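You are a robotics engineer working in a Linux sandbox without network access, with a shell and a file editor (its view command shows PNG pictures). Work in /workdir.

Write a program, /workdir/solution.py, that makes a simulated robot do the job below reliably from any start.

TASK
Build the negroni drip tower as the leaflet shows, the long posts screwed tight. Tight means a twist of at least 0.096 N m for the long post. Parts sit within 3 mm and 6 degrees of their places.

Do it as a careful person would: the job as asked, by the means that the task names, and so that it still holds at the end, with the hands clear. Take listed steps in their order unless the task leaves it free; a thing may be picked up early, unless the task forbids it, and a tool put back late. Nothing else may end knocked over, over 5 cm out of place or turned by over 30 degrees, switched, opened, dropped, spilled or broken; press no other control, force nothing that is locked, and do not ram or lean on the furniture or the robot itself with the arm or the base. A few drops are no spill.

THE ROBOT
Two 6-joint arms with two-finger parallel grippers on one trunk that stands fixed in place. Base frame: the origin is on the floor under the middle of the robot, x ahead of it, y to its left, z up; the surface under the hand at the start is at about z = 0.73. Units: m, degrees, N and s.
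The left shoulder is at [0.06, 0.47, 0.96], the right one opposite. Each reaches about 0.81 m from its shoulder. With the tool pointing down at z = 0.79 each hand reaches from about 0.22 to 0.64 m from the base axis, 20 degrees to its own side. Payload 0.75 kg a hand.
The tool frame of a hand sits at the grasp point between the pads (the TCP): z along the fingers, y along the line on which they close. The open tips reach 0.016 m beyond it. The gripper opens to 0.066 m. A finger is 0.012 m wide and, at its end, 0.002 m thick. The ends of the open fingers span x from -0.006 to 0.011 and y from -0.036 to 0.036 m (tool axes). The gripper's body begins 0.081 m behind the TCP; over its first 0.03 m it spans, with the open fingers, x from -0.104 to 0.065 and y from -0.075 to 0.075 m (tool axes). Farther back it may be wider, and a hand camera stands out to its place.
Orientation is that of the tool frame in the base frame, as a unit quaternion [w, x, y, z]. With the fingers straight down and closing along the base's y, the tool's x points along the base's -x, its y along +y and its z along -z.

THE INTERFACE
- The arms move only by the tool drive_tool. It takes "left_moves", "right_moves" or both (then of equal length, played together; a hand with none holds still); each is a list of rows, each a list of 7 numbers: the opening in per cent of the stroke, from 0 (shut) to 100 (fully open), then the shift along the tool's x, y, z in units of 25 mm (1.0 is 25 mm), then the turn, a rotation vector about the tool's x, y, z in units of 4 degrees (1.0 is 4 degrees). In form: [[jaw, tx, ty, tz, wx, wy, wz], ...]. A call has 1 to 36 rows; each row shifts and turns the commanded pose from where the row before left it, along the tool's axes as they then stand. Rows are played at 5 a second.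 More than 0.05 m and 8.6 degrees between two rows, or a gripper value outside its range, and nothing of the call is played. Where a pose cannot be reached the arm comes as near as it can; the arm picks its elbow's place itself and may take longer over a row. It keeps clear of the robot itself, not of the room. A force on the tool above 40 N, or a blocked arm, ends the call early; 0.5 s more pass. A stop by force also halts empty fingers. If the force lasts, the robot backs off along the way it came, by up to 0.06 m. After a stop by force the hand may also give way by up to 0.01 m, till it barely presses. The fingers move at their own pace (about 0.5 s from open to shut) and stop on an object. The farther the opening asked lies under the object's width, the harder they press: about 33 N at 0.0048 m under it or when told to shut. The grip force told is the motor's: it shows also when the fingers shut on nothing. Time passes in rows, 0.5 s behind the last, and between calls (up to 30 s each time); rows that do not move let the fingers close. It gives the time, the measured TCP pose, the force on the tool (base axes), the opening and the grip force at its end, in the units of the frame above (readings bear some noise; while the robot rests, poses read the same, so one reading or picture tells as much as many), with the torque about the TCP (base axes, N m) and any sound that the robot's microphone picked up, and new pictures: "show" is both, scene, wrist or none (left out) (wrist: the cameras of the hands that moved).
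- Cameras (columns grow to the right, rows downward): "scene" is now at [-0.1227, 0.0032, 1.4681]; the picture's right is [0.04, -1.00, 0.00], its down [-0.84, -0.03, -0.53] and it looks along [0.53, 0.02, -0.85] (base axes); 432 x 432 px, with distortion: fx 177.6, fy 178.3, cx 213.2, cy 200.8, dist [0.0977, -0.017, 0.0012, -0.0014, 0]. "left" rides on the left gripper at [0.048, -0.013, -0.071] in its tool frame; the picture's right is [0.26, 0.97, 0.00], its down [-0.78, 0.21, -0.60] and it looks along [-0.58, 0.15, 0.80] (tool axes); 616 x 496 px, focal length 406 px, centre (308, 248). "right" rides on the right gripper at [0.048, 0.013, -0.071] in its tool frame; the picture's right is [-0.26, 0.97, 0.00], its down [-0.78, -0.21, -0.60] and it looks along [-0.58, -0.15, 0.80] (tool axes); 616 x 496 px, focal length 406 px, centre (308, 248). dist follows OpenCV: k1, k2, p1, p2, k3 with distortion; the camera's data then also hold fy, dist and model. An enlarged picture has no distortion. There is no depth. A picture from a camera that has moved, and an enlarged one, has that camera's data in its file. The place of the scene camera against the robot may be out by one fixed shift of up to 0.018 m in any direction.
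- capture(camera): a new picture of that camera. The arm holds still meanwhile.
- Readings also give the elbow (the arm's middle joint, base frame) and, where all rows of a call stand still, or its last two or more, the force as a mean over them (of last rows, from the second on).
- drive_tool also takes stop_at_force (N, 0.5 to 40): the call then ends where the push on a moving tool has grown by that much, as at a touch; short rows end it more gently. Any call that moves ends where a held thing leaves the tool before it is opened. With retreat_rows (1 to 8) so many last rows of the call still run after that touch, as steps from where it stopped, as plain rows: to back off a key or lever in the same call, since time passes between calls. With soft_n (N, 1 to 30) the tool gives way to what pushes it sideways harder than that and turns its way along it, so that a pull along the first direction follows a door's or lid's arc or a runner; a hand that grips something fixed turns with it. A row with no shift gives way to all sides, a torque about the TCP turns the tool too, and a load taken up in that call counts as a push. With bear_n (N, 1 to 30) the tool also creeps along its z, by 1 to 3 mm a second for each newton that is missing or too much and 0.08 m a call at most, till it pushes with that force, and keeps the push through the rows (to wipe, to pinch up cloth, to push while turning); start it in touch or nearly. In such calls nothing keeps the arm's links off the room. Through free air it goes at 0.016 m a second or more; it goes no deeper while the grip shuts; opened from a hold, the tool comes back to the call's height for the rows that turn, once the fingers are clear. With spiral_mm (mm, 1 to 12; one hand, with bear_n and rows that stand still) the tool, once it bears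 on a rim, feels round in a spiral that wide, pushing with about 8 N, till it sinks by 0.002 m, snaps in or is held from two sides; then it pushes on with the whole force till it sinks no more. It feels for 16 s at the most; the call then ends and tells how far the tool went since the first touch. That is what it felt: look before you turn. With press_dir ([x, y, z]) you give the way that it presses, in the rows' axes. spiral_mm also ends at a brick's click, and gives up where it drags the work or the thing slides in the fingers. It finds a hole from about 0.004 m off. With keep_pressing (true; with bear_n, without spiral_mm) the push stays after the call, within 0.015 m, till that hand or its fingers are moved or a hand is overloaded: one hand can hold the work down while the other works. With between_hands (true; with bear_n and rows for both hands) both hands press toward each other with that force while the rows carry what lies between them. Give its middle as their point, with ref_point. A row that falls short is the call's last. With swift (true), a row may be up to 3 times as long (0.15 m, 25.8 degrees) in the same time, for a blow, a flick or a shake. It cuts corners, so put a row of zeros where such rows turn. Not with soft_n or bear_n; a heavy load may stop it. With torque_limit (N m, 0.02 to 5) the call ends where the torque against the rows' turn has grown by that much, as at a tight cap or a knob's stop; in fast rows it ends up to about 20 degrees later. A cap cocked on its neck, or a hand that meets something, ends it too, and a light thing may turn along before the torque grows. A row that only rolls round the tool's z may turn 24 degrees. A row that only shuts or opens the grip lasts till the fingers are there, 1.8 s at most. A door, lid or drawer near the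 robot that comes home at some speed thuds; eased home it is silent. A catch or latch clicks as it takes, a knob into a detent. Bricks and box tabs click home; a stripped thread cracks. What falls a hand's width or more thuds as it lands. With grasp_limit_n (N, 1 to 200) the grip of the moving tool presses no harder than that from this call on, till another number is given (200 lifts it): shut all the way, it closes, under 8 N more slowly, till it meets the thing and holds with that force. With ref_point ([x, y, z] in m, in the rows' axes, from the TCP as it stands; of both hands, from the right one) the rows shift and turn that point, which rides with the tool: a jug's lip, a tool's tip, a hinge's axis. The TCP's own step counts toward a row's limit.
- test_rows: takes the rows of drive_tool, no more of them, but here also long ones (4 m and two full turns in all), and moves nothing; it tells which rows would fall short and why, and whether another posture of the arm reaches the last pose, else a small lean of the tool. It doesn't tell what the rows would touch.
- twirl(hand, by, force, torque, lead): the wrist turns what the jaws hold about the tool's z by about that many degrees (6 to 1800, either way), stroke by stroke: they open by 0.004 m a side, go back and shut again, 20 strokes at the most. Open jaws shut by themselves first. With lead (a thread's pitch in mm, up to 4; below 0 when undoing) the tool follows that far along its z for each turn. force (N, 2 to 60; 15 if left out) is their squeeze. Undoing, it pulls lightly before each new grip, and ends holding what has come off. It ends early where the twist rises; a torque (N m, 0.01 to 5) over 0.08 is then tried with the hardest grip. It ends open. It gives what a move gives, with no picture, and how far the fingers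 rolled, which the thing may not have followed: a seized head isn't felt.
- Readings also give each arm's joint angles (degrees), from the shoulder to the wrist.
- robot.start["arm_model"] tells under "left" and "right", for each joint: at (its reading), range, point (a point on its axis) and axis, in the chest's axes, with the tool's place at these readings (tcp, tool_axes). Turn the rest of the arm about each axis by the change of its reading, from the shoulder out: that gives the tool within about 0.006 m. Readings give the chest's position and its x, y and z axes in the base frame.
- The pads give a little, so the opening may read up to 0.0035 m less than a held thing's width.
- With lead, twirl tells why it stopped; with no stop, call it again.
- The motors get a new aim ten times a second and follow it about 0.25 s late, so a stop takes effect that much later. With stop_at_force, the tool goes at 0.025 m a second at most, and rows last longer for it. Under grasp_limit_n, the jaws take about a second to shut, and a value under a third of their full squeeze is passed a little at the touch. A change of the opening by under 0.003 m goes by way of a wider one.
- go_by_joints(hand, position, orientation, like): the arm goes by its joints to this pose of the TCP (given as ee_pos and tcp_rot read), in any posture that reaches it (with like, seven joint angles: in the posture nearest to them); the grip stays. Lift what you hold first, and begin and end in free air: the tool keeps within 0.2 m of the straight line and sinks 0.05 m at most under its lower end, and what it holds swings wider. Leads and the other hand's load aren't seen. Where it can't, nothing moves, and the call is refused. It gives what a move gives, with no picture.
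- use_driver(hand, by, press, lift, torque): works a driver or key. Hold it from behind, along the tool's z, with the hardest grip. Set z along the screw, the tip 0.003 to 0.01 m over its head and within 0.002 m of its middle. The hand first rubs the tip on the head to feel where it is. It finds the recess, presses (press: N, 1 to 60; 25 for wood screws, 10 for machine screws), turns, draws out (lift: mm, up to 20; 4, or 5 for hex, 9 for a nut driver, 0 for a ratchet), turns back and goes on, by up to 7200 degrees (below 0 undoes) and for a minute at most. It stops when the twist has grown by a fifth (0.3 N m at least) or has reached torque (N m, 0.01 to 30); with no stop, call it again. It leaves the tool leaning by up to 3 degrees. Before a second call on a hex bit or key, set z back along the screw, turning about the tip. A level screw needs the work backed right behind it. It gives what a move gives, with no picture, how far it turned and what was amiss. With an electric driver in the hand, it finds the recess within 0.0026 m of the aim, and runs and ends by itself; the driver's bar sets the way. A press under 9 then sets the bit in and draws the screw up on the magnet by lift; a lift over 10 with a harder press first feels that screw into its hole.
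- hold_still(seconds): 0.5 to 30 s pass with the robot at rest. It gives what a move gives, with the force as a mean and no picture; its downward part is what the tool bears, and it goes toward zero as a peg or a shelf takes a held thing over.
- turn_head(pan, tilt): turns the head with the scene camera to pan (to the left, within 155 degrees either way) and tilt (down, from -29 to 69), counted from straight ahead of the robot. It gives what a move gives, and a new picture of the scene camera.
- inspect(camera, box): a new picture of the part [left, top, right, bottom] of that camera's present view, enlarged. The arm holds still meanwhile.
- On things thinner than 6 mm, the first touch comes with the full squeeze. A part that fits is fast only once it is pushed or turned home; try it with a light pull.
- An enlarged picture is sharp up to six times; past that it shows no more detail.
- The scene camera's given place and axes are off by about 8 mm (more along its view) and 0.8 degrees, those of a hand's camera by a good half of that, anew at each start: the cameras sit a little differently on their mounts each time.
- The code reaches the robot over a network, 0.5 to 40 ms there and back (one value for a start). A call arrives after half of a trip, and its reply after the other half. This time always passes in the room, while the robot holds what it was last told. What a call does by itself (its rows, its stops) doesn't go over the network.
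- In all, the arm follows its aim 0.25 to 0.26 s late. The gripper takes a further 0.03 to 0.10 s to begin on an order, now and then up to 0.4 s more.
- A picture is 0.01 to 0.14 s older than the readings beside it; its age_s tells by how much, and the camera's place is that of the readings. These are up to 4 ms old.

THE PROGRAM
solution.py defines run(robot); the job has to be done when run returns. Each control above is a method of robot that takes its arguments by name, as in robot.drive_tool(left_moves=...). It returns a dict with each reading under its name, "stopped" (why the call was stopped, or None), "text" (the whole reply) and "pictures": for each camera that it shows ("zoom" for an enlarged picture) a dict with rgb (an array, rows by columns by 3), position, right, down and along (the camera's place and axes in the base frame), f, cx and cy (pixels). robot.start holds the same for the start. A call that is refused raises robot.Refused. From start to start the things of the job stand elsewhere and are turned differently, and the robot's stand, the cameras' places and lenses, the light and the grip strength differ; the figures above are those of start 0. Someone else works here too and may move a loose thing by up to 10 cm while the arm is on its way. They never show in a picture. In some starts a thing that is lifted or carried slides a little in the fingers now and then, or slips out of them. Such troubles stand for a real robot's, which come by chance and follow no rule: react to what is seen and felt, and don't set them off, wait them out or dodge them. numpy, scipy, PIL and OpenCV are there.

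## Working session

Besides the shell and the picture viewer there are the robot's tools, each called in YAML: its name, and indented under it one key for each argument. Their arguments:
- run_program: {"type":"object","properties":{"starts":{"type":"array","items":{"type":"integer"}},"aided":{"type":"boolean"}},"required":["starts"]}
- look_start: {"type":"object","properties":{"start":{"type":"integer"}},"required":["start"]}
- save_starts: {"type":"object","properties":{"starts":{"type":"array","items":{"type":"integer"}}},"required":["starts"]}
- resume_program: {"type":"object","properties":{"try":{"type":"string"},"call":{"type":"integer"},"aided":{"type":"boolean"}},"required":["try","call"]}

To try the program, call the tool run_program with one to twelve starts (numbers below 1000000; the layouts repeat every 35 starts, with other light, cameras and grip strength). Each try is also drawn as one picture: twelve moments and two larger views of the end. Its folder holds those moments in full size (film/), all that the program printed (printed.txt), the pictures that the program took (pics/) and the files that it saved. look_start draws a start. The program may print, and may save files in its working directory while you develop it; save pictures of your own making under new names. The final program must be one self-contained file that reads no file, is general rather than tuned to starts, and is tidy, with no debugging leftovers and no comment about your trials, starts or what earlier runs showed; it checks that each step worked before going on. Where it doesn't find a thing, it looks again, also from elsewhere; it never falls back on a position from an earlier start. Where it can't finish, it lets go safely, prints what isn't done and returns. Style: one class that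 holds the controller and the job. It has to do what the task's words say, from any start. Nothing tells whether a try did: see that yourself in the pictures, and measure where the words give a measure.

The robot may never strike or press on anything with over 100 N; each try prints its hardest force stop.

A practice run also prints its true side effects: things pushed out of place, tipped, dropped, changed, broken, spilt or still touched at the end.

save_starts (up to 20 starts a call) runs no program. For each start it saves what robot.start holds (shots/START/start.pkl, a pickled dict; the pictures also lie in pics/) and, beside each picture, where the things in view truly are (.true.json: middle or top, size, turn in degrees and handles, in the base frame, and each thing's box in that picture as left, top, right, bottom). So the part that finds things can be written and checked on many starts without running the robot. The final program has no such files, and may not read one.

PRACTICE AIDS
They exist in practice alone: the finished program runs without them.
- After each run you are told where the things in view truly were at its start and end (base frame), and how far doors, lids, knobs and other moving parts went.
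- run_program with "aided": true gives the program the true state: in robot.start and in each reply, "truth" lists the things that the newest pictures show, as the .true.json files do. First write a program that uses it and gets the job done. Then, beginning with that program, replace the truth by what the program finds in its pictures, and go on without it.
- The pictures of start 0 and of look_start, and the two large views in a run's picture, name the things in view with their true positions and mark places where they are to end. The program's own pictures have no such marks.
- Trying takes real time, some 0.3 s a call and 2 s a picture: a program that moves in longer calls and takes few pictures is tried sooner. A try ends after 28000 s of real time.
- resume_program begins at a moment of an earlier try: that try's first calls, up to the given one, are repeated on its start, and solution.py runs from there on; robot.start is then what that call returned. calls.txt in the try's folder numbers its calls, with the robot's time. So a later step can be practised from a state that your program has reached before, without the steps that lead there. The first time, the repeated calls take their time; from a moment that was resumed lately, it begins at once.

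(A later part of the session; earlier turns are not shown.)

```bash
cd /workdir && cat src/d_hands.py src/f_plans.py
```

```text
    # ------------------------------------------------------------ planning grasps

    def grasps(self, name, start, width, lowest, top):
        """Yields a cost, a key shared by grasps that differ only by a turn about the thing's axis, and a tool pose.

        A thing that is far from both arms gets a finer choice, and under a lying one the fingertips stay off the table.
        """
        thing, lying = self.things[name], tilt_of(start) > 15 * DEG
        far = min(from_shoulder(hand, start[:3, 3])[0] for hand in SIDE) > 670
        if thing.shape.round:
            turns = np.arange(0, 360, 7.5 if far else 15) * DEG + lying * np.arctan2(start[2, 1], start[2, 0])
            keys = [(tilt, 0, 0, 0) for tilt in (0, 10, 20, 30, 40, 50, 60, 75, 90, 105, 120)]
            bands = (99, 12, 8.5) if far else (12,)
            keys += [(tilt, 0, max(top - lowest - band, 0), 0) for band in bands
                     for tilt in (range(28, 66, 3) if far else (35, 45, 55)) if band == 99 or top - lowest > band + 1]
        else:
            turns = (0, np.pi)
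            variants = [(0, 0, 0), (-22, 0, 0), (22, 0, 0), (0, 5, 0), (0, 3, -5), (0, 3, 5), (0, 3, -10), (0, 3, 10)]
            keys = [(tilt, *variant) for tilt in (0, 10, 20, 30, 40) for variant in variants]
        keys = sorted({(way * tilt, *variant) for tilt, *variant in keys for way in (-1, 1)})
        for key in keys:
            tilt, along, higher, lean = key
            cos, corner = max(np.cos(tilt * DEG), 0), 5 * abs(np.sin(tilt * DEG))
            floor = lowest + higher
            depth = np.clip((top - 2 - floor - corner) / max(cos, 0.6), 4, 12 if cos > 0.5 else 7)
            if lying:
                depth = min(depth, max(4.0, (width / 2 - 3 - 5.5 * cos) / max(corner / 5, 0.1)))
            height = min(floor + depth * cos + corner, top - 1) if cos > 0.4 else (floor + top) / 2
            pad = shift(0 if thing.kind == "long post" else -PAD_X, 0, depth - PAD_TIP)
            cost = (tilt / 28) ** 2 + (tilt > 0) + abs(along) / 12 + min(higher, 5) + abs(lean) / 2
            for angle in turns:
                knob_hidden = 1 + np.cos(angle) + 6 * np.sin(angle) ** 4 if name == "valve" else 0
                yield (cost + knob_hidden, key, turn(2, angle) @ shift(along, 0, height) @ turn(1, np.pi + tilt * DEG)
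                       @ turn(0, lean * DEG) @ pad)

    def strain(self, hand, tool, rise):
        """How awkward it is to work at this tool pose, lift from it and draw back; with the joint readings."""
        readings = []
        for frame in (tool, shift(z=rise) @ tool, tool @ shift(z=-BACK)):
            readings.append(self.joints_at(hand, frame))
            if joint_room(readings[-1]) < -2 * DEG or np.abs(readings[-1] - readings[0]).max() > 50 * DEG:
                return np.inf, None
        q = readings[0] / DEG
        tight = max(0, 22 - min(joint_room(reading) for reading in readings) / DEG)
        return (tight / 11) ** 2 + (max(0, 60 - q[2]) / 20) ** 2 + (q[3] / 50) ** 2 + (q[5] / 130) ** 2, readings

    def crowding(self, hand, readings, jaw, around):
        gaps = [self.gaps(hand, q, jaw, around) for q in readings]
        if min(gap.min() for gap in gaps) < 4:
            return np.inf
        return sum((np.maximum(16 - gap, 0) ** 2 / 70 + np.maximum(7 - gap, 0) ** 2 / 2).sum() for gap in gaps)

    def plan_place(self, hand, width, grasp, goal, around):
        """The cost of the easiest of a goal's poses for a thing held so, and that pose."""
        options = [(*self.strain(hand, frame @ grasp, goal.depth + HOVER), frame) for frame in goal.frames]
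        best = np.inf, None
        for cost, readings, frame in sorted(options, key=lambda option: option[0]):
            if cost >= best[0]:
                break
            cost += self.crowding(hand, readings, opening_for(width), around)
            if cost < best[0]:
                best = cost, frame
        return best

    def plan_move(self, name, start, goal):
        """The best hand and grasp to take a thing from a pose to a goal; None where there is none."""
        form = self.things[name].shape
        own = surround([cloud(form.points)])
        options, best, placings = [], None, {}
        for grip in form.grips:
            for hand, (cost, key, grasp) in itertools.product(SIDE, self.grasps(name, start, *grip)):
                tool = start @ grasp
                if abs(tool[2, 1]) < 0.35 and tool[2, 2] < -0.2:
                    strain, readings = self.strain(hand, tool, LIFT)
                    options.append((cost + strain + 10 * abs(tool[2, 1]), hand, grip[0], key, grasp, readings))
        around = {hand: self.surroundings(hand, but=[name], parked=True) for hand in SIDE}
        for cost, hand, width, key, grasp, readings in sorted(options, key=lambda option: option[0]):
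            if cost >= (best.cost if best else np.inf):
                break
            if (hand, width, key) not in placings or len(goal.frames) <= 2:
                free = min(body_gaps(body, grasp, own)[0] for body in HAND) >= 4
                placings[hand, width, key] = self.plan_place(hand, width, grasp, goal, around[hand])[0] if free else np.inf
            cost += placings[hand, width, key]
            if cost < (best.cost if best else np.inf):
                cost += self.crowding(hand, readings, opening_for(width), around[hand])
                if cost < (best.cost if best else np.inf):
                    best = Record(cost=cost, hand=hand, grasp=grasp, width=width)
        return best

    # ------------------------------------------------------------ looking

    def study(self, view, names):
        """Fits these things to a view, and then the others that it shows. Gives the support of all."""
        support = self.observe(view, names)
        return self.observe(view, self.known(but=names)) | support

    def refit(self, view, names, loosen, good, gain):
        """Fits things as they were and, unless that fit is good, again with their pose loosened.

        Keeps the second fit only where it is better by the gain. Gives the support, and whether they have moved.
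        """
        def mean_of(support):
            return np.mean([value for value in support.values() if value is not None] or [good])

        before, steady = self.saved(), self.observe(view, names)
        if mean_of(steady) >= good:
            return steady, False
        after = self.saved()
        self.restore(before)
        loosen()
        moved = self.observe(view, names)
        if any(moved.values()) and mean_of(moved) > max(mean_of(steady) + gain, 0.42):
            return moved, True
        self.restore(after)
        return steady, False

    def check_grip(self, view, name):
        """Fits a held thing. Gives whether it has slid in the fingers."""
        def loosen():
            self.put(name, self.grasp_of(name), SLID, self.things[name].parent, pivot=(PAD_X, 0, 8))

        return self.refit(view, [name], loosen, good=0.93, gain=0.07)[1]

    def tower(self):
        return [name for name, thing in self.things.items() if "base" in (name, thing.parent)]

    def check_tower(self, view):
        """Fits the tower, which may have crept a little or been pushed. Gives the support of its parts."""
        self.doubt("base", CREPT)
        support = self.refit(view, self.tower(), lambda: self.doubt("base", PUSHED), good=0.7, gain=0.12)[0]
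        if max((value for value in support.values() if value is not None), default=1.0) < 0.35:
            self.miss("base")
        return support

    def viewpoints(self, hand, point, distances, count):
        """Yields joint readings at which the hand's camera looks at a point, with the camera's place."""
        bearing = from_shoulder(hand, point)[1]
        for sideways, outward, roll in self.random.normal((0, -10, 0), (22, 25, 75), (count, 3)) * DEG:
            aim = turn(2, bearing) @ turn(0, sideways) @ turn(1, np.pi - outward) @ turn(2, roll) @ CAMERA_ON_HAND[hand]
            camera = pose(aim[:3, :3], point) @ turn(0, 9 * DEG) @ shift(z=-self.random.uniform(*distances)) @ turn(0, -9 * DEG)
            q = self.joints_at(hand, camera @ inverse(CAMERA_ON_HAND[hand]))
            if joint_room(q) > 4 * DEG and abs(q[3]) < 70 * DEG and unit(camera[:3, 3] - point)[2] > 0.45:
                yield q, camera[:3, 3]

    def free_views(self, options, margin):
        """Yields those of the options (merit, hand, joint readings, ...) where the arm has room, the best first."""
        around = {hand: self.surroundings(hand, parked=True) for hand in SIDE}
        for option in sorted(options, key=lambda option: -option[0]):
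            hand, q = option[1:3]
            if links(hand, q)[-1][0, 3] > 170 and self.gaps(hand, q, OPEN, around[hand]).min() > margin + 10:
                yield option

    def visit(self, options, margin):
        """Goes to the best free one of the options and gives the view from there."""
        for _, hand, q in self.free_views(options, margin):
            self.park(OTHER[hand])
            self.arms[hand].jaw = OPEN
            self.travel(hand, q, margin)
            return self.hand_view(hand)
        raise Failure("there is no free place to look from")

    def look_at(self, points, merit, name=None, distance=210):
        """A view of some points of a thing, from about this distance. The merit rates the direction to the camera."""
        centre = points.mean(0)
        options = [(merit(unit(eye - centre)) - np.abs(q - self.arms[hand].q).max() / 15 - farther / 100, hand, q, eye)
                   for hand in SIDE for farther, count in ((0, 900), (60, 300), (120, 300))
                   for q, eye in self.viewpoints(hand, centre, distance + farther + np.array([-28, 30]), count)]
        view = self.visit([(rating - 2 * self.screened(eye, points, name)[1].mean(), hand, q)
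                           for rating, hand, q, eye in itertools.islice(self.free_views(options, 28), 150)], 28)
        self.observe(view, self.boards(), least=0.6)
        return view

    def boards(self):
        return [name for name in self.known(but=["leaflet"]) if not self.things[name].shape.round]

    def calibrate(self, hand):
        """Looks at the boards from the places that tell most about the errors of the arm and its camera."""
        for _ in range(7):
            options = []
            for name in set(self.boards()) - {"shelf rest"}:
                frame, change = self.locate(name)
                centre = frame @ shift(z=self.things[name].shape.height)
                for q, _ in self.viewpoints(hand, centre[:3, 3], (200, 340), 300 if name == "base" else 120):
                    rows = adjoint(inverse(centre)) @ (change - self.locate_camera(hand, q)[1])
                    rows /= np.array([0.4 * DEG] * 3 + [0.7] * 3)[:, None]
                    gain = np.linalg.slogdet(np.eye(6) + rows @ self.covariance @ rows.T)[1]
                    options.append((gain - np.abs(q - self.arms[hand].q).max() / 3 + (name == "base"), hand, q))
            self.study(self.visit(options, 55), self.boards())

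    # ------------------------------------------------------------ picking and placing

    def look_before(self, hand, name):
        """Makes sure, from close by, that a thing is still there, unless it has just been found again at this very place."""
        thing = self.things[name]
        found_again = any(norm((hint - self.where(name))[:3, 3]) < 6 for hint in thing.hints[:1])
        self.doubt(name, [0, 0, 0 if thing.shape.round else 0.5 * DEG, 1.5, 1.5, 0])
        support = self.study(self.hand_view(hand), [name])[name]
        if support is not None and support < (0.3 if thing.shape.glass else 0.42) and not found_again:
            self.miss(name)

    def pick(self, name, plan):
        """Looks at a thing from close by, grips it and lifts it."""
        hand, grasp, arm = plan.hand, plan.grasp, self.arms[plan.hand]
        self.park(OTHER[hand])
        arm.width, arm.jaw = plan.width, opening_for(plan.width)
        self.travel(hand, self.joints_at(hand, self.where(name) @ grasp @ shift(z=-BACK)))
        self.look_before(hand, name)
        tool = self.where(name) @ grasp
        self.slide(hand, tool @ shift(z=-0.6 * BACK))
        self.slide(hand, tool, pace=8)
        self.settle(hand, tool, tolerance=0.9, tries=3)
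        self.grip(name, hand)
        self.slide(hand, shift(z=LIFT) @ self.where(hand), pace=7, free=False)

    def grip(self, name, hand):
        """Shuts the fingers on a thing, which they centre and more or less square between them."""
        arm, thing = self.arms[hand], self.things[name]
        self.set_jaw(hand, 0)
        if not -5 < arm.gap - arm.width < 2.5:
            self.set_jaw(hand, opening_for(arm.width))
            self.miss(name)
        frame, across = inverse(self.where(hand)) @ self.where(name), np.array([0.0, 1.0, 0.0])
        pad = apply(inverse(frame), (PAD_X, 0, 8))
        touch = pad * ((0, 0, 1) if thing.shape.round else (1, 0, 1))
        side = unit(frame[1, :3] * (1, 1, 0)) if thing.shape.round else across * np.sign(frame[1, 1])
        squaring = np.cross(frame[:3, :3] @ side, across)
        squared = nudge([*squaring, 0, 0, 0]) @ frame
        squared[:3, 3] += apply(frame, touch) * (1, 0, 1) - apply(squared, touch)
        thing.hints = [self.where(name)]
        self.put(name, squared, np.add(IN_HAND, [*0.6 * np.abs(squaring), 0, 0, 0]), hand, pivot=(PAD_X, 0, 8))
        if name == "valve":
            spin = thing.index[2]
            self.covariance[spin, spin] += (4 * DEG) ** 2
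        arm.held = name

    def release(self, hand, parent, frame):
        """Opens the fingers and draws the hand back. The thing is taken to rest in its parent at this pose."""
        arm, name = self.arms[hand], self.arms[hand].held
        self.put(name, frame, [0.4 * DEG, 0.4 * DEG, 0, 0.6, 0.6, 0.4], parent)
        arm.held = None
        self.set_jaw(hand, opening_for(arm.width))
        self.slide(hand, self.where(hand) @ shift(z=-BACK), pace=8, free=False)

    def tool_for(self, name, frame):
        """The tool pose that brings a held thing to this pose."""
        return frame @ inverse(self.grasp_of(name))

    def carry_low(self, name, frame):
        """Keeps a held thing near the table on its way to the foot of the tower, so that it could not fall far."""
        hand, form = self.things[name].parent, self.things[name].shape
        around, away = self.surroundings(hand), (self.where(name) - frame)[:3, 3] * (1, 1, 0)
        for height, distance, swing in itertools.product((40, 65), (110, 140, 170), (0, -25, 25)):
            via = shift(*apply(turn(2, swing * DEG), distance * unit(away))) @ frame
            via[2, 3] += TABLE + height - apply(via, form.points)[:, 2].min()
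            q = self.joints_at(hand, self.tool_for(name, via))
            if norm(away) > distance + 50 and frame[2, 3] > via[2, 3] + 30 and joint_room(q) > 0:
                if self.gaps(hand, q, self.arms[hand].gap, around, self.load(hand)).min() > 24:
< truncated 40 characters >and, q, margin=18)

    def hover(self, name, goal):
        """Carries a held thing to just above its goal. Gives the pose it is to get, within the goal's parent."""
        hand = self.things[name].parent
        self.check_grip(self.hand_view(hand), name)
        frame = self.plan_place(hand, self.arms[hand].width, inverse(self.grasp_of(name)), goal, self.surroundings(hand))[1]
        if frame is None:
            raise Failure(f"the {name} cannot be set down as it is held")
        seat = inverse(self.where(goal.parent)) @ frame
        self.things[name].hints.append(frame)
        if goal.parent:
            self.carry_low(name, frame)
        self.travel(hand, self.joints_at(hand, shift(z=goal.depth + HOVER) @ self.tool_for(name, frame)))
        return seat

    def lower(self, name, goal, seat, aside, swing):
        """Lines a held thing up over its seat by sight and lets it down. Gives how much too high it stays.

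        While it enters, it is swung to and fro about its axis, so that it slides down the chamfers.
        """
        hand = self.things[name].parent

        def tool(height, angle=0.0):
            return self.tool_for(name, shift(*aside, height) @ self.where(goal.parent) @ seat @ turn(2, angle))

        for height in (13, 7) if goal.parent else (13,):
            view = self.hand_view(hand)
            slid = self.check_grip(view, name)
            if goal.parent:
                self.check_tower(view)
            if slid:
                self.slide(hand, tool(goal.depth + 18), pace=5)
            self.slide(hand, tool(goal.depth + height), pace=5)
        for height in (5, 4, 3.5, 3) if goal.parent else ():
            if height < 5 and norm(self.offset(name, goal, seat)[:2] - aside) < 0.6:
                break
            self.follow(hand, [self.joints_at(hand, tool(goal.depth + height))])
        height = self.offset(name, goal, seat)[2]
        for _ in range(5):
            entering = height > goal.depth - 5 and goal.parent
            end = max(goal.depth - 7, -3) if entering else -3
            rows = 16 if entering and swing else int((height - end) / 3) + 1
            path = [tool(height + (end - height) * k / rows, bool(entering) * swing * np.sin(k * np.pi / 4))
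                    for k in range(1, rows + 1)]
            self.follow(hand, [self.joints_at(hand, frame) for frame in path], free=False)
            self.check_grip(self.hand_view(hand), name)
            last, (*aside, height) = height, self.offset(name, goal, seat)
            if height < 1.8 or height > last - 1 or not goal.parent:
                break
        return height

    def offset(self, name, goal, seat):
        return (self.where(name) - self.where(goal.parent) @ seat)[:3, 3]

    # ------------------------------------------------------------ planning ahead

    def seat_of(self, name):
        """A part's goal in the tower. The valve's knob has to face the label, and the shelves lie along the base."""
        x, z, depth = SEATS[name]
        yaws = [90 * self.label_side] if name == "valve" else range(0, 360, 15 if self.things[name].shape.round else 180)
        return Record(parent="base", depth=depth,
                      frames=[self.where("base") @ shift(x, 0, z) @ turn(2, yaw * DEG) for yaw in yaws])

    def waiting(self):
        """The parts that are not in the tower yet, in the leaflet's order."""
        return [name for name in SEATS if self.things[name].parent != "base"]

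    def cost_later(self, name, start):
        """How hard a part's step will be from this pose, with the tower at its site and built up to that step."""
        state, waiting = self.saved(), self.waiting()
        if self.site is not None:
            self.put("base", self.site, np.zeros(6))
        for earlier in waiting[:waiting.index(name)]:
            self.put(earlier, shift(SEATS[earlier][0], 0, SEATS[earlier][1]), np.zeros(6), "base")
        plan = self.plan_move(name, start, self.seat_of(name))
        self.restore(state)
        return plan.cost if plan else np.inf

    def over_post(self, hand, base, x):
        """The tool pose at which a hand grips the long post at x from above, at the start of a stroke."""
        q = self.joints_at(hand, shift(*apply(base, (x, 0, SCREWED_HOME + 115))) @ turn(1, np.pi))
        return self.locate_tool(hand, np.append(q[:5], -SIDE[hand] * STROKE / 2))[0]

    def screwing_hand(self, base, x):
        """How awkward it is to screw in the post at x, and the better hand for it."""
        options = []
        for hand in SIDE:
            tool = self.over_post(hand, base, x)
            if norm((tool[:3, 3] - apply(base, (x, 0, 0)))[:2]) < 1:
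                options.append((self.strain(hand, tool @ turn(2, STROKE / 2), LIFT)[0], hand))
        return min(options, default=(np.inf, None))

    def swept_by(self, start, end):
        """The room that the base takes up on a straight way between two poses."""
        outline = SHAPES["base"].body.points * (1, 1, 8)
        return hull(np.vstack([apply(start, outline), apply(end, outline)]))

    def clouds(self, names):
        return {name: surround([cloud(apply(self.where(name), self.things[name].shape.points))]) for name in names}

    def in_the_way(self, site, clouds):
        """Those of the things that would come too near the base on its way to a site, or there."""
        base = self.where("base")
        bodies = self.swept_by(base, base), self.swept_by(base, site), self.swept_by(site, site)
        gaps = {name: [body_gaps(body, np.eye(4), around)[0] for body in bodies] for name, around in clouds.items()}
        return [name for name, (now, on_the_way, there) in gaps.items()
                if on_the_way < min(now - 1, 11) or there < min(14, now + 14 * (norm(site - base).max() > 1))]

    def choose_site(self):
        """Chooses where to drag the base, so that the arms reach all of the tower and few parts have to make room."""
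        base, options = self.where("base"), []
        fixed = [name for name in self.known() if name in (*FIXTURES, *SHELVES, *RACKED)]
        fixed, loose = self.clouds(fixed), self.clouds(self.known(but=["base", *fixed]))
        for x, y in [base[:2, 3], *itertools.product(range(260, 530, 14), range(-200, 220, 14))]:
            site = pose(base[:3, :3], (x, y, base[2, 3]))
            cost = sum(self.screwing_hand(site, hole)[0] for hole in (-SPAN, SPAN))
            if cost < np.inf and self.over_table(apply(site, SHAPES["base"].body.points)).min() > 6:
                if not self.in_the_way(site, fixed):
                    cost += sum((max(0, from_shoulder(hand, site[:3, 3])[0] - 540) / 45) ** 2 for hand in SIDE)
                    options.append((cost + 1.2 * len(self.in_the_way(site, loose)) + (norm(site - base).max() > 1), site))
        best, tried = (np.inf, None), []
        for cost, self.site in sorted(options, key=lambda option: option[0]):
            if cost < best[0] and len(tried) < 25 and all(norm(self.site - other).max() > 18 for other in tried):
                tried.append(self.site)
                for name in ("pale shelf", "dark shelf", *RACKED):
                    if cost < best[0]:
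                        cost += min(self.cost_later(name, self.where(name)), 25) / (1 if name in SHELVES else 3)
                best = min(best, (cost, self.site), key=lambda option: option[0])
        self.site = best[1]
        if self.site is None:
            raise Failure("there is no place for the tower within reach")

    def rate_spots(self, name, spots):
        """How unhandy places on the table are for a part, and how much room it would have there."""
        form, base = self.things[name].shape, self.where("base")
        site = base if self.site is None else self.site
        bodies = [(self.things[other].shape.body, inverse(self.where(other))) for other in self.known(but=[name])]
        bodies.append((self.swept_by(base, site), np.eye(4)))
        probes = spots[:, None] + UP * np.array([8, 22, 45, 75])[:, None]
        room = np.min([(apply(back, probes) @ body.planes[:, :3].T + body.planes[:, 3]).max(2).min(1)
                       for body, back in bodies], axis=0) - norm(form.points[:, :2]).max()
        reaches = [from_shoulder(hand, spots)[0] for hand in SIDE if from_shoulder(hand, self.where(name)[:3, 3])[0] < 770]
        shortfalls = ((45 - room) / 18, (200 - norm(spots - site[:3, 3])) / 60, (110 - self.over_table(spots)) / 45,
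                      (PLATE_FRONT + 90 - spots[:, 0]) / 30)
        return (np.min([np.square((reach - 430) / 90) for reach in reaches or [0 * room]], axis=0)
                + np.square(np.maximum(shortfalls, 0)).sum(0)), room

    def free_spots(self, name):
        """Places on the table where a part could wait, the handiest first."""
        spots = np.array(list(itertools.product(range(240, 660, 12), range(-640, 600, 12), [TABLE])))
        (costs, room), chosen = self.rate_spots(name, spots), []
        for k in np.argsort(costs):
            if room[k] > 14 and len(chosen) < 24 and all(norm(spots[k] - spots[other]) > 55 for other in chosen):
                if self.over_table(spots[k]) > self.things[name].shape.radius + 15:
                    chosen.append(k)
        return spots[chosen]

    def plan_relocation(self, name):
        """The cost and the goal of the best move to a spot from which the part's own step is possible."""
        form, now = self.things[name].shape, self.where(name)
        upright = tilt_of(now) < 15 * DEG
        best = np.inf, None
        for tilt in [0] if upright else [0, *(tilt for tilt in form.leanings if tilt < 2.2)]:
            any_yaw = form.round and tilt == 0 and name != "valve"
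            for count, spot in enumerate(self.free_spots(name)):
                if best[0] < 6 + 2 * count:
                    return best
                frames = [shift(*spot) @ resting(form, tilt, yaw * DEG) for yaw in range(0, 360, 15)]
                if not self.plan_move(name, now, Record(parent=None, depth=0, frames=frames)):
                    continue
                for choice in [frames] if any_yaw else [[frame] for frame in frames[::3]]:
                    goal = Record(parent=None, depth=0, frames=choice)
                    plan = self.plan_move(name, now, goal)
                    if plan and plan.cost < best[0]:
                        best = min(best, (plan.cost + self.cost_later(name, choice[0]), goal), key=lambda option: option[0])
        return best

    def push_ways(self, name):
        """Yields the free ways on which a part could be pushed to a handier place, with the gain, the best first."""
        form, now = self.things[name].shape, self.where(name)
        middle = apply(now, form.centre) * (1, 1, 0) + TABLE * UP
        gaps = {other: self.nearness(name, now, [other]) for other in self.known(but=[name])}
        ways = np.array([length * turn(2, angle * DEG)[:3, 0] for angle in range(0, 360, 15) for length in (35, 70, 110)])
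        gains = self.rate_spots(name, middle[None])[0] - self.rate_spots(name, middle + ways)[0]
        for k in np.argsort(-gains):
            frames = [shift(*ways[k] * part) @ now for part in np.linspace(0.1, 1, 6)]
            if gains[k] > 0.3 and self.over_table(middle + 1.5 * ways[k]) > min(form.radius + 20, self.over_table(middle)):
                if all(self.nearness(name, frame, [other]) > min(gap, 6) - 2.5
                       for other, gap in gaps.items() if gap < 120 for frame in frames):
                    yield gains[k], ways[k]

    def stances(self, name, around):
        """The easiest ways for the fingertips to get down to where a part lies: each a cost, a hand and its tool pose."""
        form, now, result = self.things[name].shape, self.where(name), []
        foot = apply(now, form.centre) * (1, 1, 0) + UP * max(apply(now, form.points)[:, 2].min(), TABLE)
        for hand, swing, lean, roll in itertools.product(SIDE, range(-90, 91, 15), (0, 15, 30, 40, 50), range(0, 360, 15)):
            tool = (shift(*foot + UP * (4 + 5 * np.sin(lean * DEG))) @ turn(2, from_shoulder(hand, foot)[1] + swing * DEG)
                    @ turn(1, np.pi - lean * DEG) @ turn(2, roll * DEG) @ shift(-PAD_X, 0, -PAD_TIP))
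            cost, readings = self.strain(hand, tool, LIFT) if abs(tool[2, 1]) < 0.2 and (lean or not swing) else (0, None)
            if readings:
                result.append((cost + (lean / 28) ** 2 + self.crowding(hand, readings, 20, around[hand]), hand, tool))
        return sorted((stance for stance in result if stance[0] < np.inf), key=lambda stance: stance[0])[:60]

    def plan_push(self, name):
        """The best way to shift a part along the table, either pinched anyhow or with the fingertips behind it."""
        points, own = apply(self.where(name), self.things[name].shape.points), self.clouds([name])[name]
        around, best = {hand: self.surroundings(hand, but=[name], parked=True) for hand in SIDE}, Record(cost=np.inf)

        def room(tool, jaw):
            fingers = [body_gaps(finger, tool @ shift(y=side * jaw / 2), own)[0] for finger, side in zip(FINGERS, (-1, 1))]
            return min(*fingers, *(body_gaps(body, tool, own)[0] - 4 for body in HAND))

        for (gain, way), (cost, hand, tool), pinch in itertools.product(
                list(self.push_ways(name))[:24], self.stances(name, around), (True, False)):
            ahead, across = unit(way), tool[:3, 1]
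            cost += -gain + (3 * abs(across @ self.where(name)[:3, 2]) if pinch
                             else 2 + 6 * max(0.3 - tool[:3, 2] @ ahead, 0) + 2 * abs(across @ ahead))
            if cost >= best.cost or not pinch and tool[:3, 2] @ ahead < -0.3:
                continue
            jaw = min(0.45 * np.ptp(points @ np.cross(ahead, UP)), 30) * (abs(across @ ahead) < 0.4)
            starts = ([(tool, jaw) for jaw in range(26, 67, 8)] if pinch
                      else [(shift(*-back * ahead) @ tool, jaw) for back in range(12, 130, 4)])
            tool, jaw = next((start for start in starts if room(*start) > 4), (None, None))
            for part in (0, 0.5, 1):
                strain, readings = (np.inf, None) if tool is None else self.strain(hand, shift(*way * part) @ tool, LIFT)
                cost += (strain + self.crowding(hand, readings, jaw, around[hand])) / 3 if readings and cost < best.cost else np.inf
            if cost < best.cost:
                best = Record(cost=cost, hand=hand, jaw=jaw, tool=tool, way=way, pinch=pinch)
        return best if best.cost < np.inf else None

    def resting_on(self, name):
        """The waiting parts that stand on this one."""
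        bottoms = {other: apply(self.where(other), self.things[other].shape.points)[:, 2].min() for other in self.waiting()}
        return [other for other, bottom in bottoms.items()
                if bottom > bottoms[name] + 7 and self.nearness(other, self.where(other), [name]) < 3.5]
```

```bash
cd /workdir && cat src/c_motion.py dev/hooks.py dev/vl.py dev/ed.py dev/lg.sh
```

```text
    # ------------------------------------------------------------ moving the arms

    def joints_at(self, hand, tool):
        """The joint readings at which the tool truly has this pose."""
        arm = self.arms[hand]
        plain = inverse(self.stand_error(hand)) @ tool @ inverse(nudge(self.mean[arm.jitter]))
        return joints_for(hand, plain) - self.mean[arm.offsets]

    def lag(self, hand, q):
        arm = self.arms[hand]
        return (joint_lag(q) + arm.bias)[arm.way, range(6)]

    def lose_command(self, hand):
        """After the robot has moved a hand by itself, its command is only roughly known."""
        arm = self.arms[hand]
        arm.exact, arm.command = False, links(hand, arm.q - self.lag(hand, arm.q))[-1]

    def renew_command(self, hand):
        """Makes the command known exactly again, without much of a move."""
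        arm = self.arms[hand]
        command = links(hand, arm.q - self.lag(hand, arm.q))[-1]
        self.take(self.robot.go_by_joints(
            hand=hand, position=list(command[:3, 3] / 1000), like=list(np.insert(arm.q / DEG, 2, 0)),
            orientation=list(np.roll(Rotation.from_matrix(command[:3, :3]).as_quat(), 1))))
        arm.exact, arm.command = True, command

    def drive(self, hand, commands, **options):
        """Plays commanded poses as rows. Gives the hand camera's view where one was asked for."""
        arm, views = self.arms[hand], {}
        for first in range(0, len(commands), 36):
            rows = []
            for command in commands[first:first + 36]:
                step = inverse(arm.command) @ command
                rotation = Rotation.from_matrix(step[:3, :3]).as_rotvec()
                rows.append([100 * arm.jaw / OPEN, *step[:3, 3] / 25, *rotation / (4 * DEG)])
                arm.command = command
            reply = self.robot.drive_tool(**{hand + "_moves": np.array(rows).tolist()}, **options)
            views = self.take(reply)
            if reply["stopped"]:
                self.lose_command(hand)
                if "torque grew" not in reply["stopped"]:
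                    raise Failure(f"the {hand} arm was stopped: {reply['stopped']}")
        return views.get(hand)

    def follow(self, hand, path, free=True):
        """Takes the joints through these readings, one a row, leading each joint by its friction."""
        arm = self.arms[hand]
        start, turned_at, commands = arm.q, arm.q.copy(), []
        for k, q in enumerate(path):
            ahead = path[min(k + 2, len(path) - 1)] - turned_at
            arm.way = np.where(np.abs(ahead) > 0.07 * DEG, ahead > 0, arm.way)
            turned_at = np.where(arm.way, np.maximum(turned_at, q), np.minimum(turned_at, q))
            command = links(hand, q - self.lag(hand, q))[-1]
            last = commands[-1] if commands else arm.command
            count = int(max(norm(command[:3, 3] - last[:3, 3]) / 48, norm(rotation_between(last, command)) / 0.145)) + 1
            commands += [between(last, command, (n + 1) / count) for n in range(count)]
        self.fade(arm.jitter, JITTER, np.exp(-norm(path[-1] - start) / 0.4))
        self.drive(hand, commands + commands[-1:])
        if free:
            error = arm.q - path[-1]
            sliding = (np.abs(arm.q - start) > 0.15 * DEG) | (error * (2 * arm.way - 1) > 0)
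            arm.bias[arm.way, range(6)] += np.where(sliding, 0.6, 0.4) * np.clip(error, -0.6 * DEG, 0.6 * DEG)
            arm.bias = np.clip(arm.bias, -0.8 * DEG, 0.8 * DEG)

    def line(self, hand, start, end, pace):
        """Joint readings along a straight line between two true poses, a pace apart."""
        count = int(max(norm(end[:3, 3] - start[:3, 3]) / pace, norm(rotation_between(start, end)) / (0.006 * pace))) + 1
        return [self.joints_at(hand, between(start, end, (k + 1) / count)) for k in range(count)]

    def slide(self, hand, tool, pace=10.0, free=True):
        """Moves the tool in a straight line to a true pose."""
        path = self.line(hand, self.where(hand), tool, pace)
        if min(joint_room(q) for q in path) < -7 * DEG:
            raise Failure(f"the {hand} arm cannot reach")
        self.follow(hand, path, free)

    def settle(self, hand, tool, point=(0, 0, 0), tolerance=0.6, tries=4):
        """Corrects the pose till a point that rides with the tool is in its place."""
        for _ in range(tries):
            now = self.where(hand)
            error = (apply(tool, point) - apply(now, point)) * (1, 1, 0.5)
            if norm(error) < tolerance and norm(rotation_between(now, tool)) < 0.8 * DEG:
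                return
            self.follow(hand, [self.joints_at(hand, tool)])

    def set_jaw(self, hand, opening):
        arm = self.arms[hand]
        arm.jaw = min(opening, OPEN)
        self.drive(hand, [arm.command] * 3)

    def hand_view(self, hand):
        return self.drive(hand, [self.arms[hand].command], show="wrist")

    # ------------------------------------------------------------ keeping clear

    def surroundings(self, hand, but=(), parked=False):
        """Point clouds of all that this arm could hit."""
        clouds = [cloud(apply(self.where(name), self.things[name].shape.points)) for name in self.known(but)
                  if self.things[name].parent != hand]
        clouds += [cloud(stroke((PLATE_FRONT, y, PLATE_TOP), (PLATE_FRONT, y + 200, PLATE_TOP), 6)[0])
                   for y in range(-600, 600, 200)]
        for body, frame in self.bodies(OTHER[hand], PARKED if parked else None):
            corners, parts = apply(frame, body.points), np.linspace(0, 1, 9)[:, None]
            clouds.append(cloud(np.vstack([a + parts * (b - a) for a, b in itertools.combinations(corners, 2)])))
        return surround(clouds)

    def gaps(self, hand, q, jaw, around, load=(), ease=3.0):
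        """Distances from the arm's bodies and its load to the table and to things near. Fingers may come closer."""
        bodies = self.bodies(hand, q, jaw)
        bodies += [(body, bodies[2][1] @ frame) for body, frame in load]
        result = []
        for k, (body, frame) in enumerate(bodies):
            x, _, z = apply(frame, body.points).T
            over_table = np.minimum(z - TABLE, np.maximum(z - PLATE_TOP, x - PLATE_FRONT)).min()
            result += [gap + ease * (k < 2) for gap in (over_table, *body_gaps(body, frame, around))]
        return np.array(result)

    def grasp_of(self, name):
        """The pose of a held thing in its hand."""
        thing = self.things[name]
        return thing.frame @ nudge(self.mean[thing.index])

    def load(self, hand):
        """The body that a hand holds, if any, with its pose in the hand."""
        name = self.arms[hand].held
        return [(self.things[name].shape.body, self.grasp_of(name))] if name else []

    def route(self, hand, goal, margin):
        """Joint readings to pass through, on straight joint moves, to get to the goal clear of everything."""
        arm, around, load = self.arms[hand], self.surroundings(hand), self.load(hand)
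        jaw = arm.gap if arm.held else max(arm.gap, arm.jaw)
        ends = [(links(hand, q)[-1][:3, 3], self.gaps(hand, q, jaw, around, load).min()) for q in (arm.q, goal)]

        def clear(a, b):
            count = int(np.abs(b - a) @ LEVERS / 14) + 1
            for k in self.random.permutation(count):
                q = a + (b - a) * (k + 1) / count
                position = links(hand, q)[-1][:3, 3]
                needed = min(margin, *(gap - 1.5 + 0.25 * max(norm(position - end) - 30, 0) for end, gap in ends))
                if position[0] < 130 or self.gaps(hand, q, jaw, around, load).min() < needed:
                    return False
            return True

        def shortened(path):
            far = next(k for k in range(len(path) - 1, 0, -1) if k == 1 or clear(path[0], path[k]))
            return [path[far]] + (shortened(path[far:]) if far < len(path) - 1 else [])

        def ways_out(q):
            tool, paths = self.locate_tool(hand, q)[0], [[q]]
            for frame in (shift(z=35) @ tool, shift(z=90) @ tool, tool @ shift(z=-BACK)):
                via = self.joints_at(hand, frame)
                paths += [[q, via]] * bool(joint_room(via) > 0 and np.abs(via - q).max() < 1 and clear(q, via))
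            for path, height in itertools.product(paths[:], np.array([7, 15, 26]) * DEG):
                via = np.clip(path[-1] + height * np.array([0, -1.3, 0.6, 0, 0.5, 0]), JOINT_LOW, JOINT_HIGH)
                paths += [path + [via]] * clear(path[-1], via)
            return paths

        if clear(arm.q, goal):
            return [goal]
        trees = ways_out(arm.q), ways_out(goal)
        pairs = [(np.abs(np.diff(first + last[::-1], axis=0)).sum(0) @ LEVERS, first, last)
                 for first, last in itertools.product(*trees)]
        for _, first, last in sorted(pairs, key=lambda pair: pair[0]):
            if clear(first[-1], last[-1]):
                return shortened(first + last[::-1])
        for attempt in range(900):
            own, other = trees[attempt % 2], trees[1 - attempt % 2]
            branch = own[self.random.integers(len(own))]
            step = self.random.normal((0, -10, 8, 0, 2, 0), (12, 10, 14, 8, 10, 15)) * DEG
            via = branch[-1] + self.random.uniform(0.2, 1.2) * (step + self.random.uniform(0, 0.4) * (other[0][0] - branch[-1]))
            via = np.clip(via, JOINT_LOW, JOINT_HIGH)
            if clear(branch[-1], via):
                own.append(branch + [via])
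                nearest = min(other, key=lambda path: np.abs(path[-1] - via) @ LEVERS)
                if clear(via, nearest[-1]):
                    path = own[-1] + nearest[::-1]
                    return shortened(path[::-1] if attempt % 2 else path)
        raise Failure(f"no free way for the {hand} arm")

    def travel(self, hand, goal, margin=22.0):
        """Moves the arm through free air to these joint readings."""
        arm, path = self.arms[hand], []
        if not arm.exact:
            self.renew_command(hand)
        start = arm.q
        for via in self.route(hand, goal, margin):
            count = int(max(np.abs(via - start) @ LEVERS / 38, np.abs(via - start).max() / (5.5 * DEG))) + 2
            parts = np.linspace(0, 1, count + 1)[1:]
            path += [start + (via - start) * (part - np.sin(2 * np.pi * part) / 18) for part in parts] + [via]
            start = via
        self.follow(hand, path)

    def park(self, hand):
        if np.abs(self.arms[hand].q - PARKED).max() > 4 * DEG:
            self.travel(hand, PARKED)


# ======== dev hooks
import pickle,time,traceback,os
cv2.setNumThreads(1);MOST_TROUBLES=7
np.set_printoptions(precision=2,suppress=True,linewidth=220)
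KIND={'tower base':'base','copper funnel':'funnel','infusion chamber':'chamber','peel basket':'basket','drip spreader':'spreader','drip valve':'valve','reservoir lid':'lid'}
LOG=open('log.txt','w')
def say(*a):
    print(*a,file=LOG,flush=True)
class Spy:
    def __init__(s,r):
        s.r=r;s.start=r.start;s.Refused=r.Refused;s.n=0;s.last=r.start;s.truth=[];s.note(r.start);s.pics=0
    def note(s,rep):
        for t in rep.get('truth') or ():
            t=dict(t,kind=KIND.get(t['name'],t['name']),c=1e3*np.array(t['centre']),n=s.n)
            twin=t['kind'] in('finial','long post','short post')
            old=[o for o in s.truth if o['kind']==t['kind']]
            if twin and len(old)==2: old=[min(old,key=lambda o:(o['n']==s.n,norm(o['c']-t['c'])>3,o['n'],norm(o['c']-t['c'])))]
            elif twin: old=[o for o in old if norm(o['c']-t['c'])<3]
            s.truth=[o for o in s.truth if not any(o is x for x in old)]+[t]
    def __getattr__(s,k):
        f=getattr(s.r,k)
        def g(**kw):
            rep=f(**kw);s.n+=1;s.last=rep;s.pics+=bool(rep.get('pictures'))
            extra=[l for l in rep['text'].split('\n') if not l.startswith(('left_','right_','chest','head','time_s'))]
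            if rep.get('stopped') or any(w in ' '.join(extra) for w in('sound','heard','short','thud','crack')): say('  CALL',s.n,k,'|',rep.get('stopped'),'|',' | '.join(extra)[:400])
            s.note(rep)
            return rep
        return g
def draw(b,view,names,gamma=.7,zoom=1):
    im=cv2.resize((255*(view.rgb/255.)**gamma).astype(np.uint8),None,fx=zoom,fy=zoom,interpolation=cv2.INTER_CUBIC)
    for n in names:
        o=b.outline(view,n)
        if len(o.points)==0: continue
        for u,bd in zip(b.trace(view,o).pixels,o.looks): cv2.circle(im,tuple(((u+.5)*zoom*16-8).astype(int)),11,[(0,255,255),(255,0,255),(255,255,0)][bd],-1,cv2.LINE_AA,4)
    return im
def calstr(b):
    return '\n'.join(f"{h} off {b.mean[a.offsets]/DEG} stand {b.mean[a.stand[:2]]/DEG} {b.mean[a.stand[3:]]} mount {b.mean[a.mount[:3]]/DEG} {b.mean[a.mount[3:]]}" for h,a in b.arms.items())+f"\nscene {b.mean[b.scene.mount[:3]]/DEG} {b.mean[b.scene.mount[3:]]}"
def ps(T): return f"[{T[0,3]:.1f} {T[1,3]:.1f} {T[2,3]:.1f} y{yaw_of(T)/DEG:.0f} t{tilt_of(T)/DEG:.1f}]"
def middle(b,n):
    f=b.things[n].shape;return apply(b.where(n),f.centre*(0,0,1) if f.round else f.centre)
def versus(b,n):
    c=middle(b,n);ts=[t for t in b.robot.truth if t['kind']==b.things[n].kind]
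    if not ts: return f'{n} {ps(b.where(n))}'
    t=min(ts,key=lambda t:norm(t['c']-c));y=f" dyaw{wrap(yaw_of(b.where(n))-t['yaw']*DEG,np.pi)/DEG:.1f}" if n=='valve' or not b.things[n].shape.round else ''
    return f"{n} {np.round(c).astype(int)} err{np.round(c-t['c']).astype(int)} t{tilt_of(b.where(n))/DEG:.0f}/{t['tilt']}{y}"+(' (old)' if t['n']<b.robot.n-1 else '')+(' LOST' if b.things[n].lost else '')
def snapshot(b,tag):
    os.makedirs('st',exist_ok=True)
    d={k:v for k,v in b.__dict__.items() if k not in('robot','things')}
    d['things']={n:Record(**{k:v for k,v in t.__dict__.items() if k!='shape'}) for n,t in b.things.items()}
    pickle.dump(d,open(f'st/{b.robot.n:04d}_{tag}.pkl','wb'))
def reload(b,path):
    import glob;path=glob.glob('/workdir/runs/'+path)[0];b.robot.n=int(os.path.basename(path)[:4])
    d=pickle.load(open(path,'rb'));b.__dict__.update(d)
    for t in b.things.values(): t.shape=SHAPES[t.kind]
class Dev(TowerBuilder):
    def observe(s,view,names,*a,**k):
        old={n:s.where(n) for n in names}
        r=super().observe(view,names,*a,**k);seen=[n for n in r if r[n] is not None]
        if seen:
            say('  see',s.robot.n,view.camera,' '.join(f"{n.replace(' ','')[:10]}:{r[n]:.2f}/{norm(s.where(n)[:3,3]-old[n][:3,3]):.1f}" for n in seen))
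        return r
    def follow(s,hand,path,free=True):
        super().follow(hand,path,free);a=s.arms[hand];T=links(hand,path[-1])[-1]
        say('  go',s.robot.n,hand[0],len(path),'q',np.round(path[-1]/DEG).astype(int),'err',a.read[:3,3]-T[:3,3],'%.2f'%(norm(rotation_between(a.read,T))/DEG),'F',a.force,'gap %.1f'%a.gap)
    def keep(s,view,tag=''):
        os.makedirs('vw',exist_ok=True);m,c,t=s.saved()
        pickle.dump((Record(camera=view.camera,png=cv2.imencode('.jpg',view.rgb[...,::-1],[1,97,cv2.IMWRITE_JPEG_SAMPLING_FACTOR,0x111111])[1],jpg=True,f=view.f,centre=view.centre),m,c.astype(np.float32),{n:Record(**{k:v for k,v in x.__dict__.items() if k!='shape'}) for n,x in t.items()},s.arms,Record(mount=s.scene.mount,given=s.scene.given),s.table_rays),open(f'vw/{s.robot.n:04d}{tag}.pkl','wb'))
    def drive(s,hand,commands,**k):
        if getattr(Dev,'pending',None): s.keep_after()
        return super().drive(hand,commands,**k)
    def keep_after(s):
        n,Dev.pending=Dev.pending,None;m,c,t=s.saved()
        pickle.dump((m,{n:Record(**{k:v for k,v in x.__dict__.items() if k!='shape'}) for n,x in t.items()}),open(f'vw/after{n:04d}.pkl','wb'))
    def hand_view(s,hand):
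        v=super().hand_view(hand);s.keep(v);Dev.pending=s.robot.n;return v
    def scene_view(s,point):
        if getattr(Dev,'pending',None): s.keep_after()
        x,y,z=apply(inverse(s.locate_camera("scene")[0]),point);v=s.view_of("scene",s.enlarge((x/z,y/z)));s.keep(v);Dev.pending=s.robot.n;return v
    def panorama(s):
        v=super().panorama();s.keep(v,'_pano');Dev.pending=s.robot.n;return v
    def roll(s,hand,angle,pace,**k):
        r=super().roll(hand,angle,pace,**k);say(('  roll' if 0<angle<1 else '  go roll')+' %.0f twist %.3f sq %.0f gap %.1f'%(angle/DEG,r,s.arms[hand].squeeze,s.arms[hand].gap));return r
def traced(name,snap=False):
    f=getattr(TowerBuilder,name)
    def g(s,*a,**k):
        if snap: snapshot(s,name)
        t=time.process_time();args=[x for x in a if isinstance(x,(str,int,float))];ind='' if snap else '  '
        if snap: say(f'{name}{args} call {s.robot.n} t={s.robot.last.get("time_s")} cpu={t:.0f}')
        try: r=f(s,*a,**k)
        except (Failure,s.robot.Refused) as e:
            if not getattr(e,'told',0): say(f'!! call {s.robot.n} {name}{args}',type(e).__name__,e,[x.name for x in traceback.extract_tb(e.__traceback__) if x.name!='g']);e.told=1
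            raise
        if name=='pick': say('  held',a[1].hand,'tilt',round(180-tilt_of(a[1].grasp)/DEG),'gap %.1f cost %.0f'%(s.arms[a[1].hand].gap,a[1].cost))
        elif name=='examine': say('  ex',s.robot.n,versus(s,a[0]))
        elif name=='check_seat': say('  seat',s.robot.n,versus(s,a[0]))
        elif name=='drag': say('  dragged',versus(s,'base'),'site',ps(s.site))
        elif name=='choose_site': say('  site',ps(s.where('base')),ps(s.site))
        elif name=='find_label': say('  label',s.label_side,versus(s,'base'));say(calstr(s))
        elif name=='misfit':
            if .7<r<5: say('  misfit',a[0],'%.2f'%r,ps(inverse(s.where('base')@shift(SEATS[a[0]][0],0,SEATS[a[0]][1]))@s.where(a[0])))
        elif name=='check_grip':
            if r: say('  slid',s.robot.n,a[1],ps(inverse(s.grasp_of(a[1]))))
        elif name=='twist_post':
            if r: say('  twist %.3f'%r,ps(s.where('base')))
        elif name=='lower': say('  lower',s.robot.n,a[0],'%.1f'%r)
        elif name=='find_all': say('  find_all',s.robot.n,'missing',s.missing())
        return r
    setattr(Dev,name,g)
for _n in 'survey work withdraw relocate push drag install screw_in put_down scan'.split(): traced(_n,True)
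for _n in 'check_grip lower pick examine check_seat choose_site find_label misfit find_all'.split(): traced(_n)

def photo(b,tag,point,half=36):
    p=b.robot.capture(camera='scene')['pictures']['scene'];v=b.view_of('scene',p);u=project(v,b.locate_camera('scene')[0],np.array(point,float))
    u=np.clip(u,half,431-half).astype(int);z=b.robot.inspect(camera='scene',box=[int(x) for x in (*(u-half),*(u+half))])['pictures']['zoom']
    cv2.imwrite(f'{tag}.png',z['rgb'][...,::-1]);return b.view_of('scene',z)
def finish(b,t0):
    snapshot(b,'end');say(calstr(b));say('END calls',b.robot.n,'pics',b.robot.pics,'cpu %.0f'%time.process_time(),'wall %.0f'%(time.time()-t0),'undone',b.undone(),'MB',__import__('resource').getrusage(0).ru_maxrss//1024)
    photo(b,'tower',b.where('base')[:3,3]+(0,0,150),62)
    B=[t for t in b.robot.truth if t['kind']=='base']
    if B:
        F=shift(*B[0]['c']-(0,0,13))@turn(2,B[0]['yaw']*DEG);out=[]
        for t in b.robot.truth:
            ns=[n for n in SEATS if b.things[n].kind==t['kind']]
            if ns:
                e=min((apply(inverse(F),t['c'])-(SEATS[n][0],0,SCREWED_HOME*(t['kind']=='long post') or SEATS[n][1])-b.things[n].shape.centre*(0,0,1) for n in ns),key=norm)
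                y=wrap((t['yaw']-B[0]['yaw']-90*(t['kind']=='valve'))*DEG,np.pi)/DEG if t['kind'] in('valve',*SHELVES) else 0
                if norm(e)>1.6 or t['tilt']>1 or abs(y)>1.5: out.append(f"{t['kind']}{np.round(e).astype(int)} t{t['tilt']} y{y:.0f}"+'(old)'*(t['n']<b.robot.n-2))
        say('OFF',out)
import sys;sys.path.insert(0,'/workdir/dev')
exec(open('/workdir/dev/lib.py').read())
class R0:
    def __init__(s): s.start=pickle.load(open('/workdir/shots/0/start.pkl','rb'))
def vload(pat,after=False):
    f=sorted(glob.glob('/workdir/runs/'+pat))[0];v,m,c,t,arms,scene,to=pickle.load(open(f,'rb'))
    b=TowerBuilder(R0());v.rgb=cv2.imdecode(v.png,1);v.rgb=v.rgb[...,::-1].copy() if getattr(v,'jpg',0) else v.rgb;c=c.astype(float);v.image=colours(v.rgb)
    for x in t.values(): x.shape=SHAPES[x.kind]
    b.restore((m,c,t));b.arms=arms;b.scene=scene
    b.table_rays=to;b.label_side=-1
    if after:
        m,t=pickle.load(open(os.path.dirname(f)+'/after'+os.path.basename(f)[:4]+'.pkl','rb'))
        for x in t.values(): x.shape=SHAPES[x.kind]
        b.restore((m,c,t))
    return b,v
import os
def ps(T): return f"[{T[0,3]:.1f} {T[1,3]:.1f} {T[2,3]:.1f} y{yaw_of(T)/DEG:.0f} t{tilt_of(T)/DEG:.1f}]"
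def crop(b,v,im,name,half=130,zoom=1):
    u=project(v,b.locate_camera(v.camera)[0],apply(b.where(name),b.things[name].shape.centre))*zoom
    return cv2.getRectSubPix(im,(2*half,2*half),tuple(map(float,u)))
def sload(pat):
    f=sorted(glob.glob('/workdir/runs/'+pat))[0];b=TowerBuilder(R0());b.__dict__.update(pickle.load(open(f,'rb')))
    for t in b.things.values(): t.shape=SHAPES[t.kind]
    for a in b.arms.values():
        if len(a.stand)==3: a.stand=np.r_[b.new_state([0,0,0]),a.stand]
    return b
def who(b,hand,q,jaw,n=None,load=()):
    R=[];B=b.bodies(hand,q,jaw);B+=[(body,B[2][1]@f) for body,f in load]
    for k,(body,frame) in enumerate(B):
        x,_,z=apply(frame,body.points).T
        R.append((round((z-TABLE).min()),k,'table'));R.append((round(np.maximum(z-PLATE_TOP,x-PLATE_FRONT).min()),k,'plate'))
        for m,c in b.clouds([m for m in b.known(but=[n]) if b.things[m].parent!=hand]).items(): R.append((round(body_gaps(body,frame,c)[0]),k,m))
    return sorted(R)[:2]
def best_grasps(b,n,top=4):
    R=[]
    for hand,grip in itertools.product(SIDE,b.things[n].shape.grips):
        ar=b.surroundings(hand,but=[n],parked=True);jaw=opening_for(grip[0])
        for cost,key,g in b.grasps(n,b.where(n),*grip):
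            T=b.where(n)@g;qs=[b.joints_at(hand,F) for F in (T,shift(z=LIFT)@T,T@shift(z=-BACK))];room=min(joint_room(q) for q in qs)/DEG
            if room>-6 and abs(qs[0][3])<1.3 and T[2,2]<-.2 and abs(T[2,1])<.35:
                G=[b.gaps(hand,q,jaw,ar).min() for q in qs];R.append((min(room+2,min(G)-4),round(room,1),hand,key,np.round(qs[0]/DEG),np.round(G),jaw,qs[int(np.argmin(G))]))
    for r in sorted(R,key=lambda r:-r[0])[:top]: print('  ',*r[1:-1],who(b,r[2],r[-1],r[-2],n))
def sub(f,a,b,n=1):
    f=f if '/' in f else __import__('glob').glob(f'/workdir/src/{f}_*.py')[0]
    s=open(f).read();assert s.count(a)>=1,(f,a);assert n==0 or s.count(a)==1,('many',f,a);open(f,'w').write(s.replace(a,b))
def cut(f,a,b,new):
    "replace from the start of a up to (not including) b"
    f=f if '/' in f else __import__('glob').glob(f'/workdir/src/{f}_*.py')[0]
    s=open(f).read();i=s.index(a);j=s.index(b,i+1) if b else len(s);open(f,'w').write(s[:i]+new+s[j:])
#!/bin/bash
grep -v "^  go\|^  see" /workdir/runs/$1*/log.txt | cut -c1-${2:-170}
```

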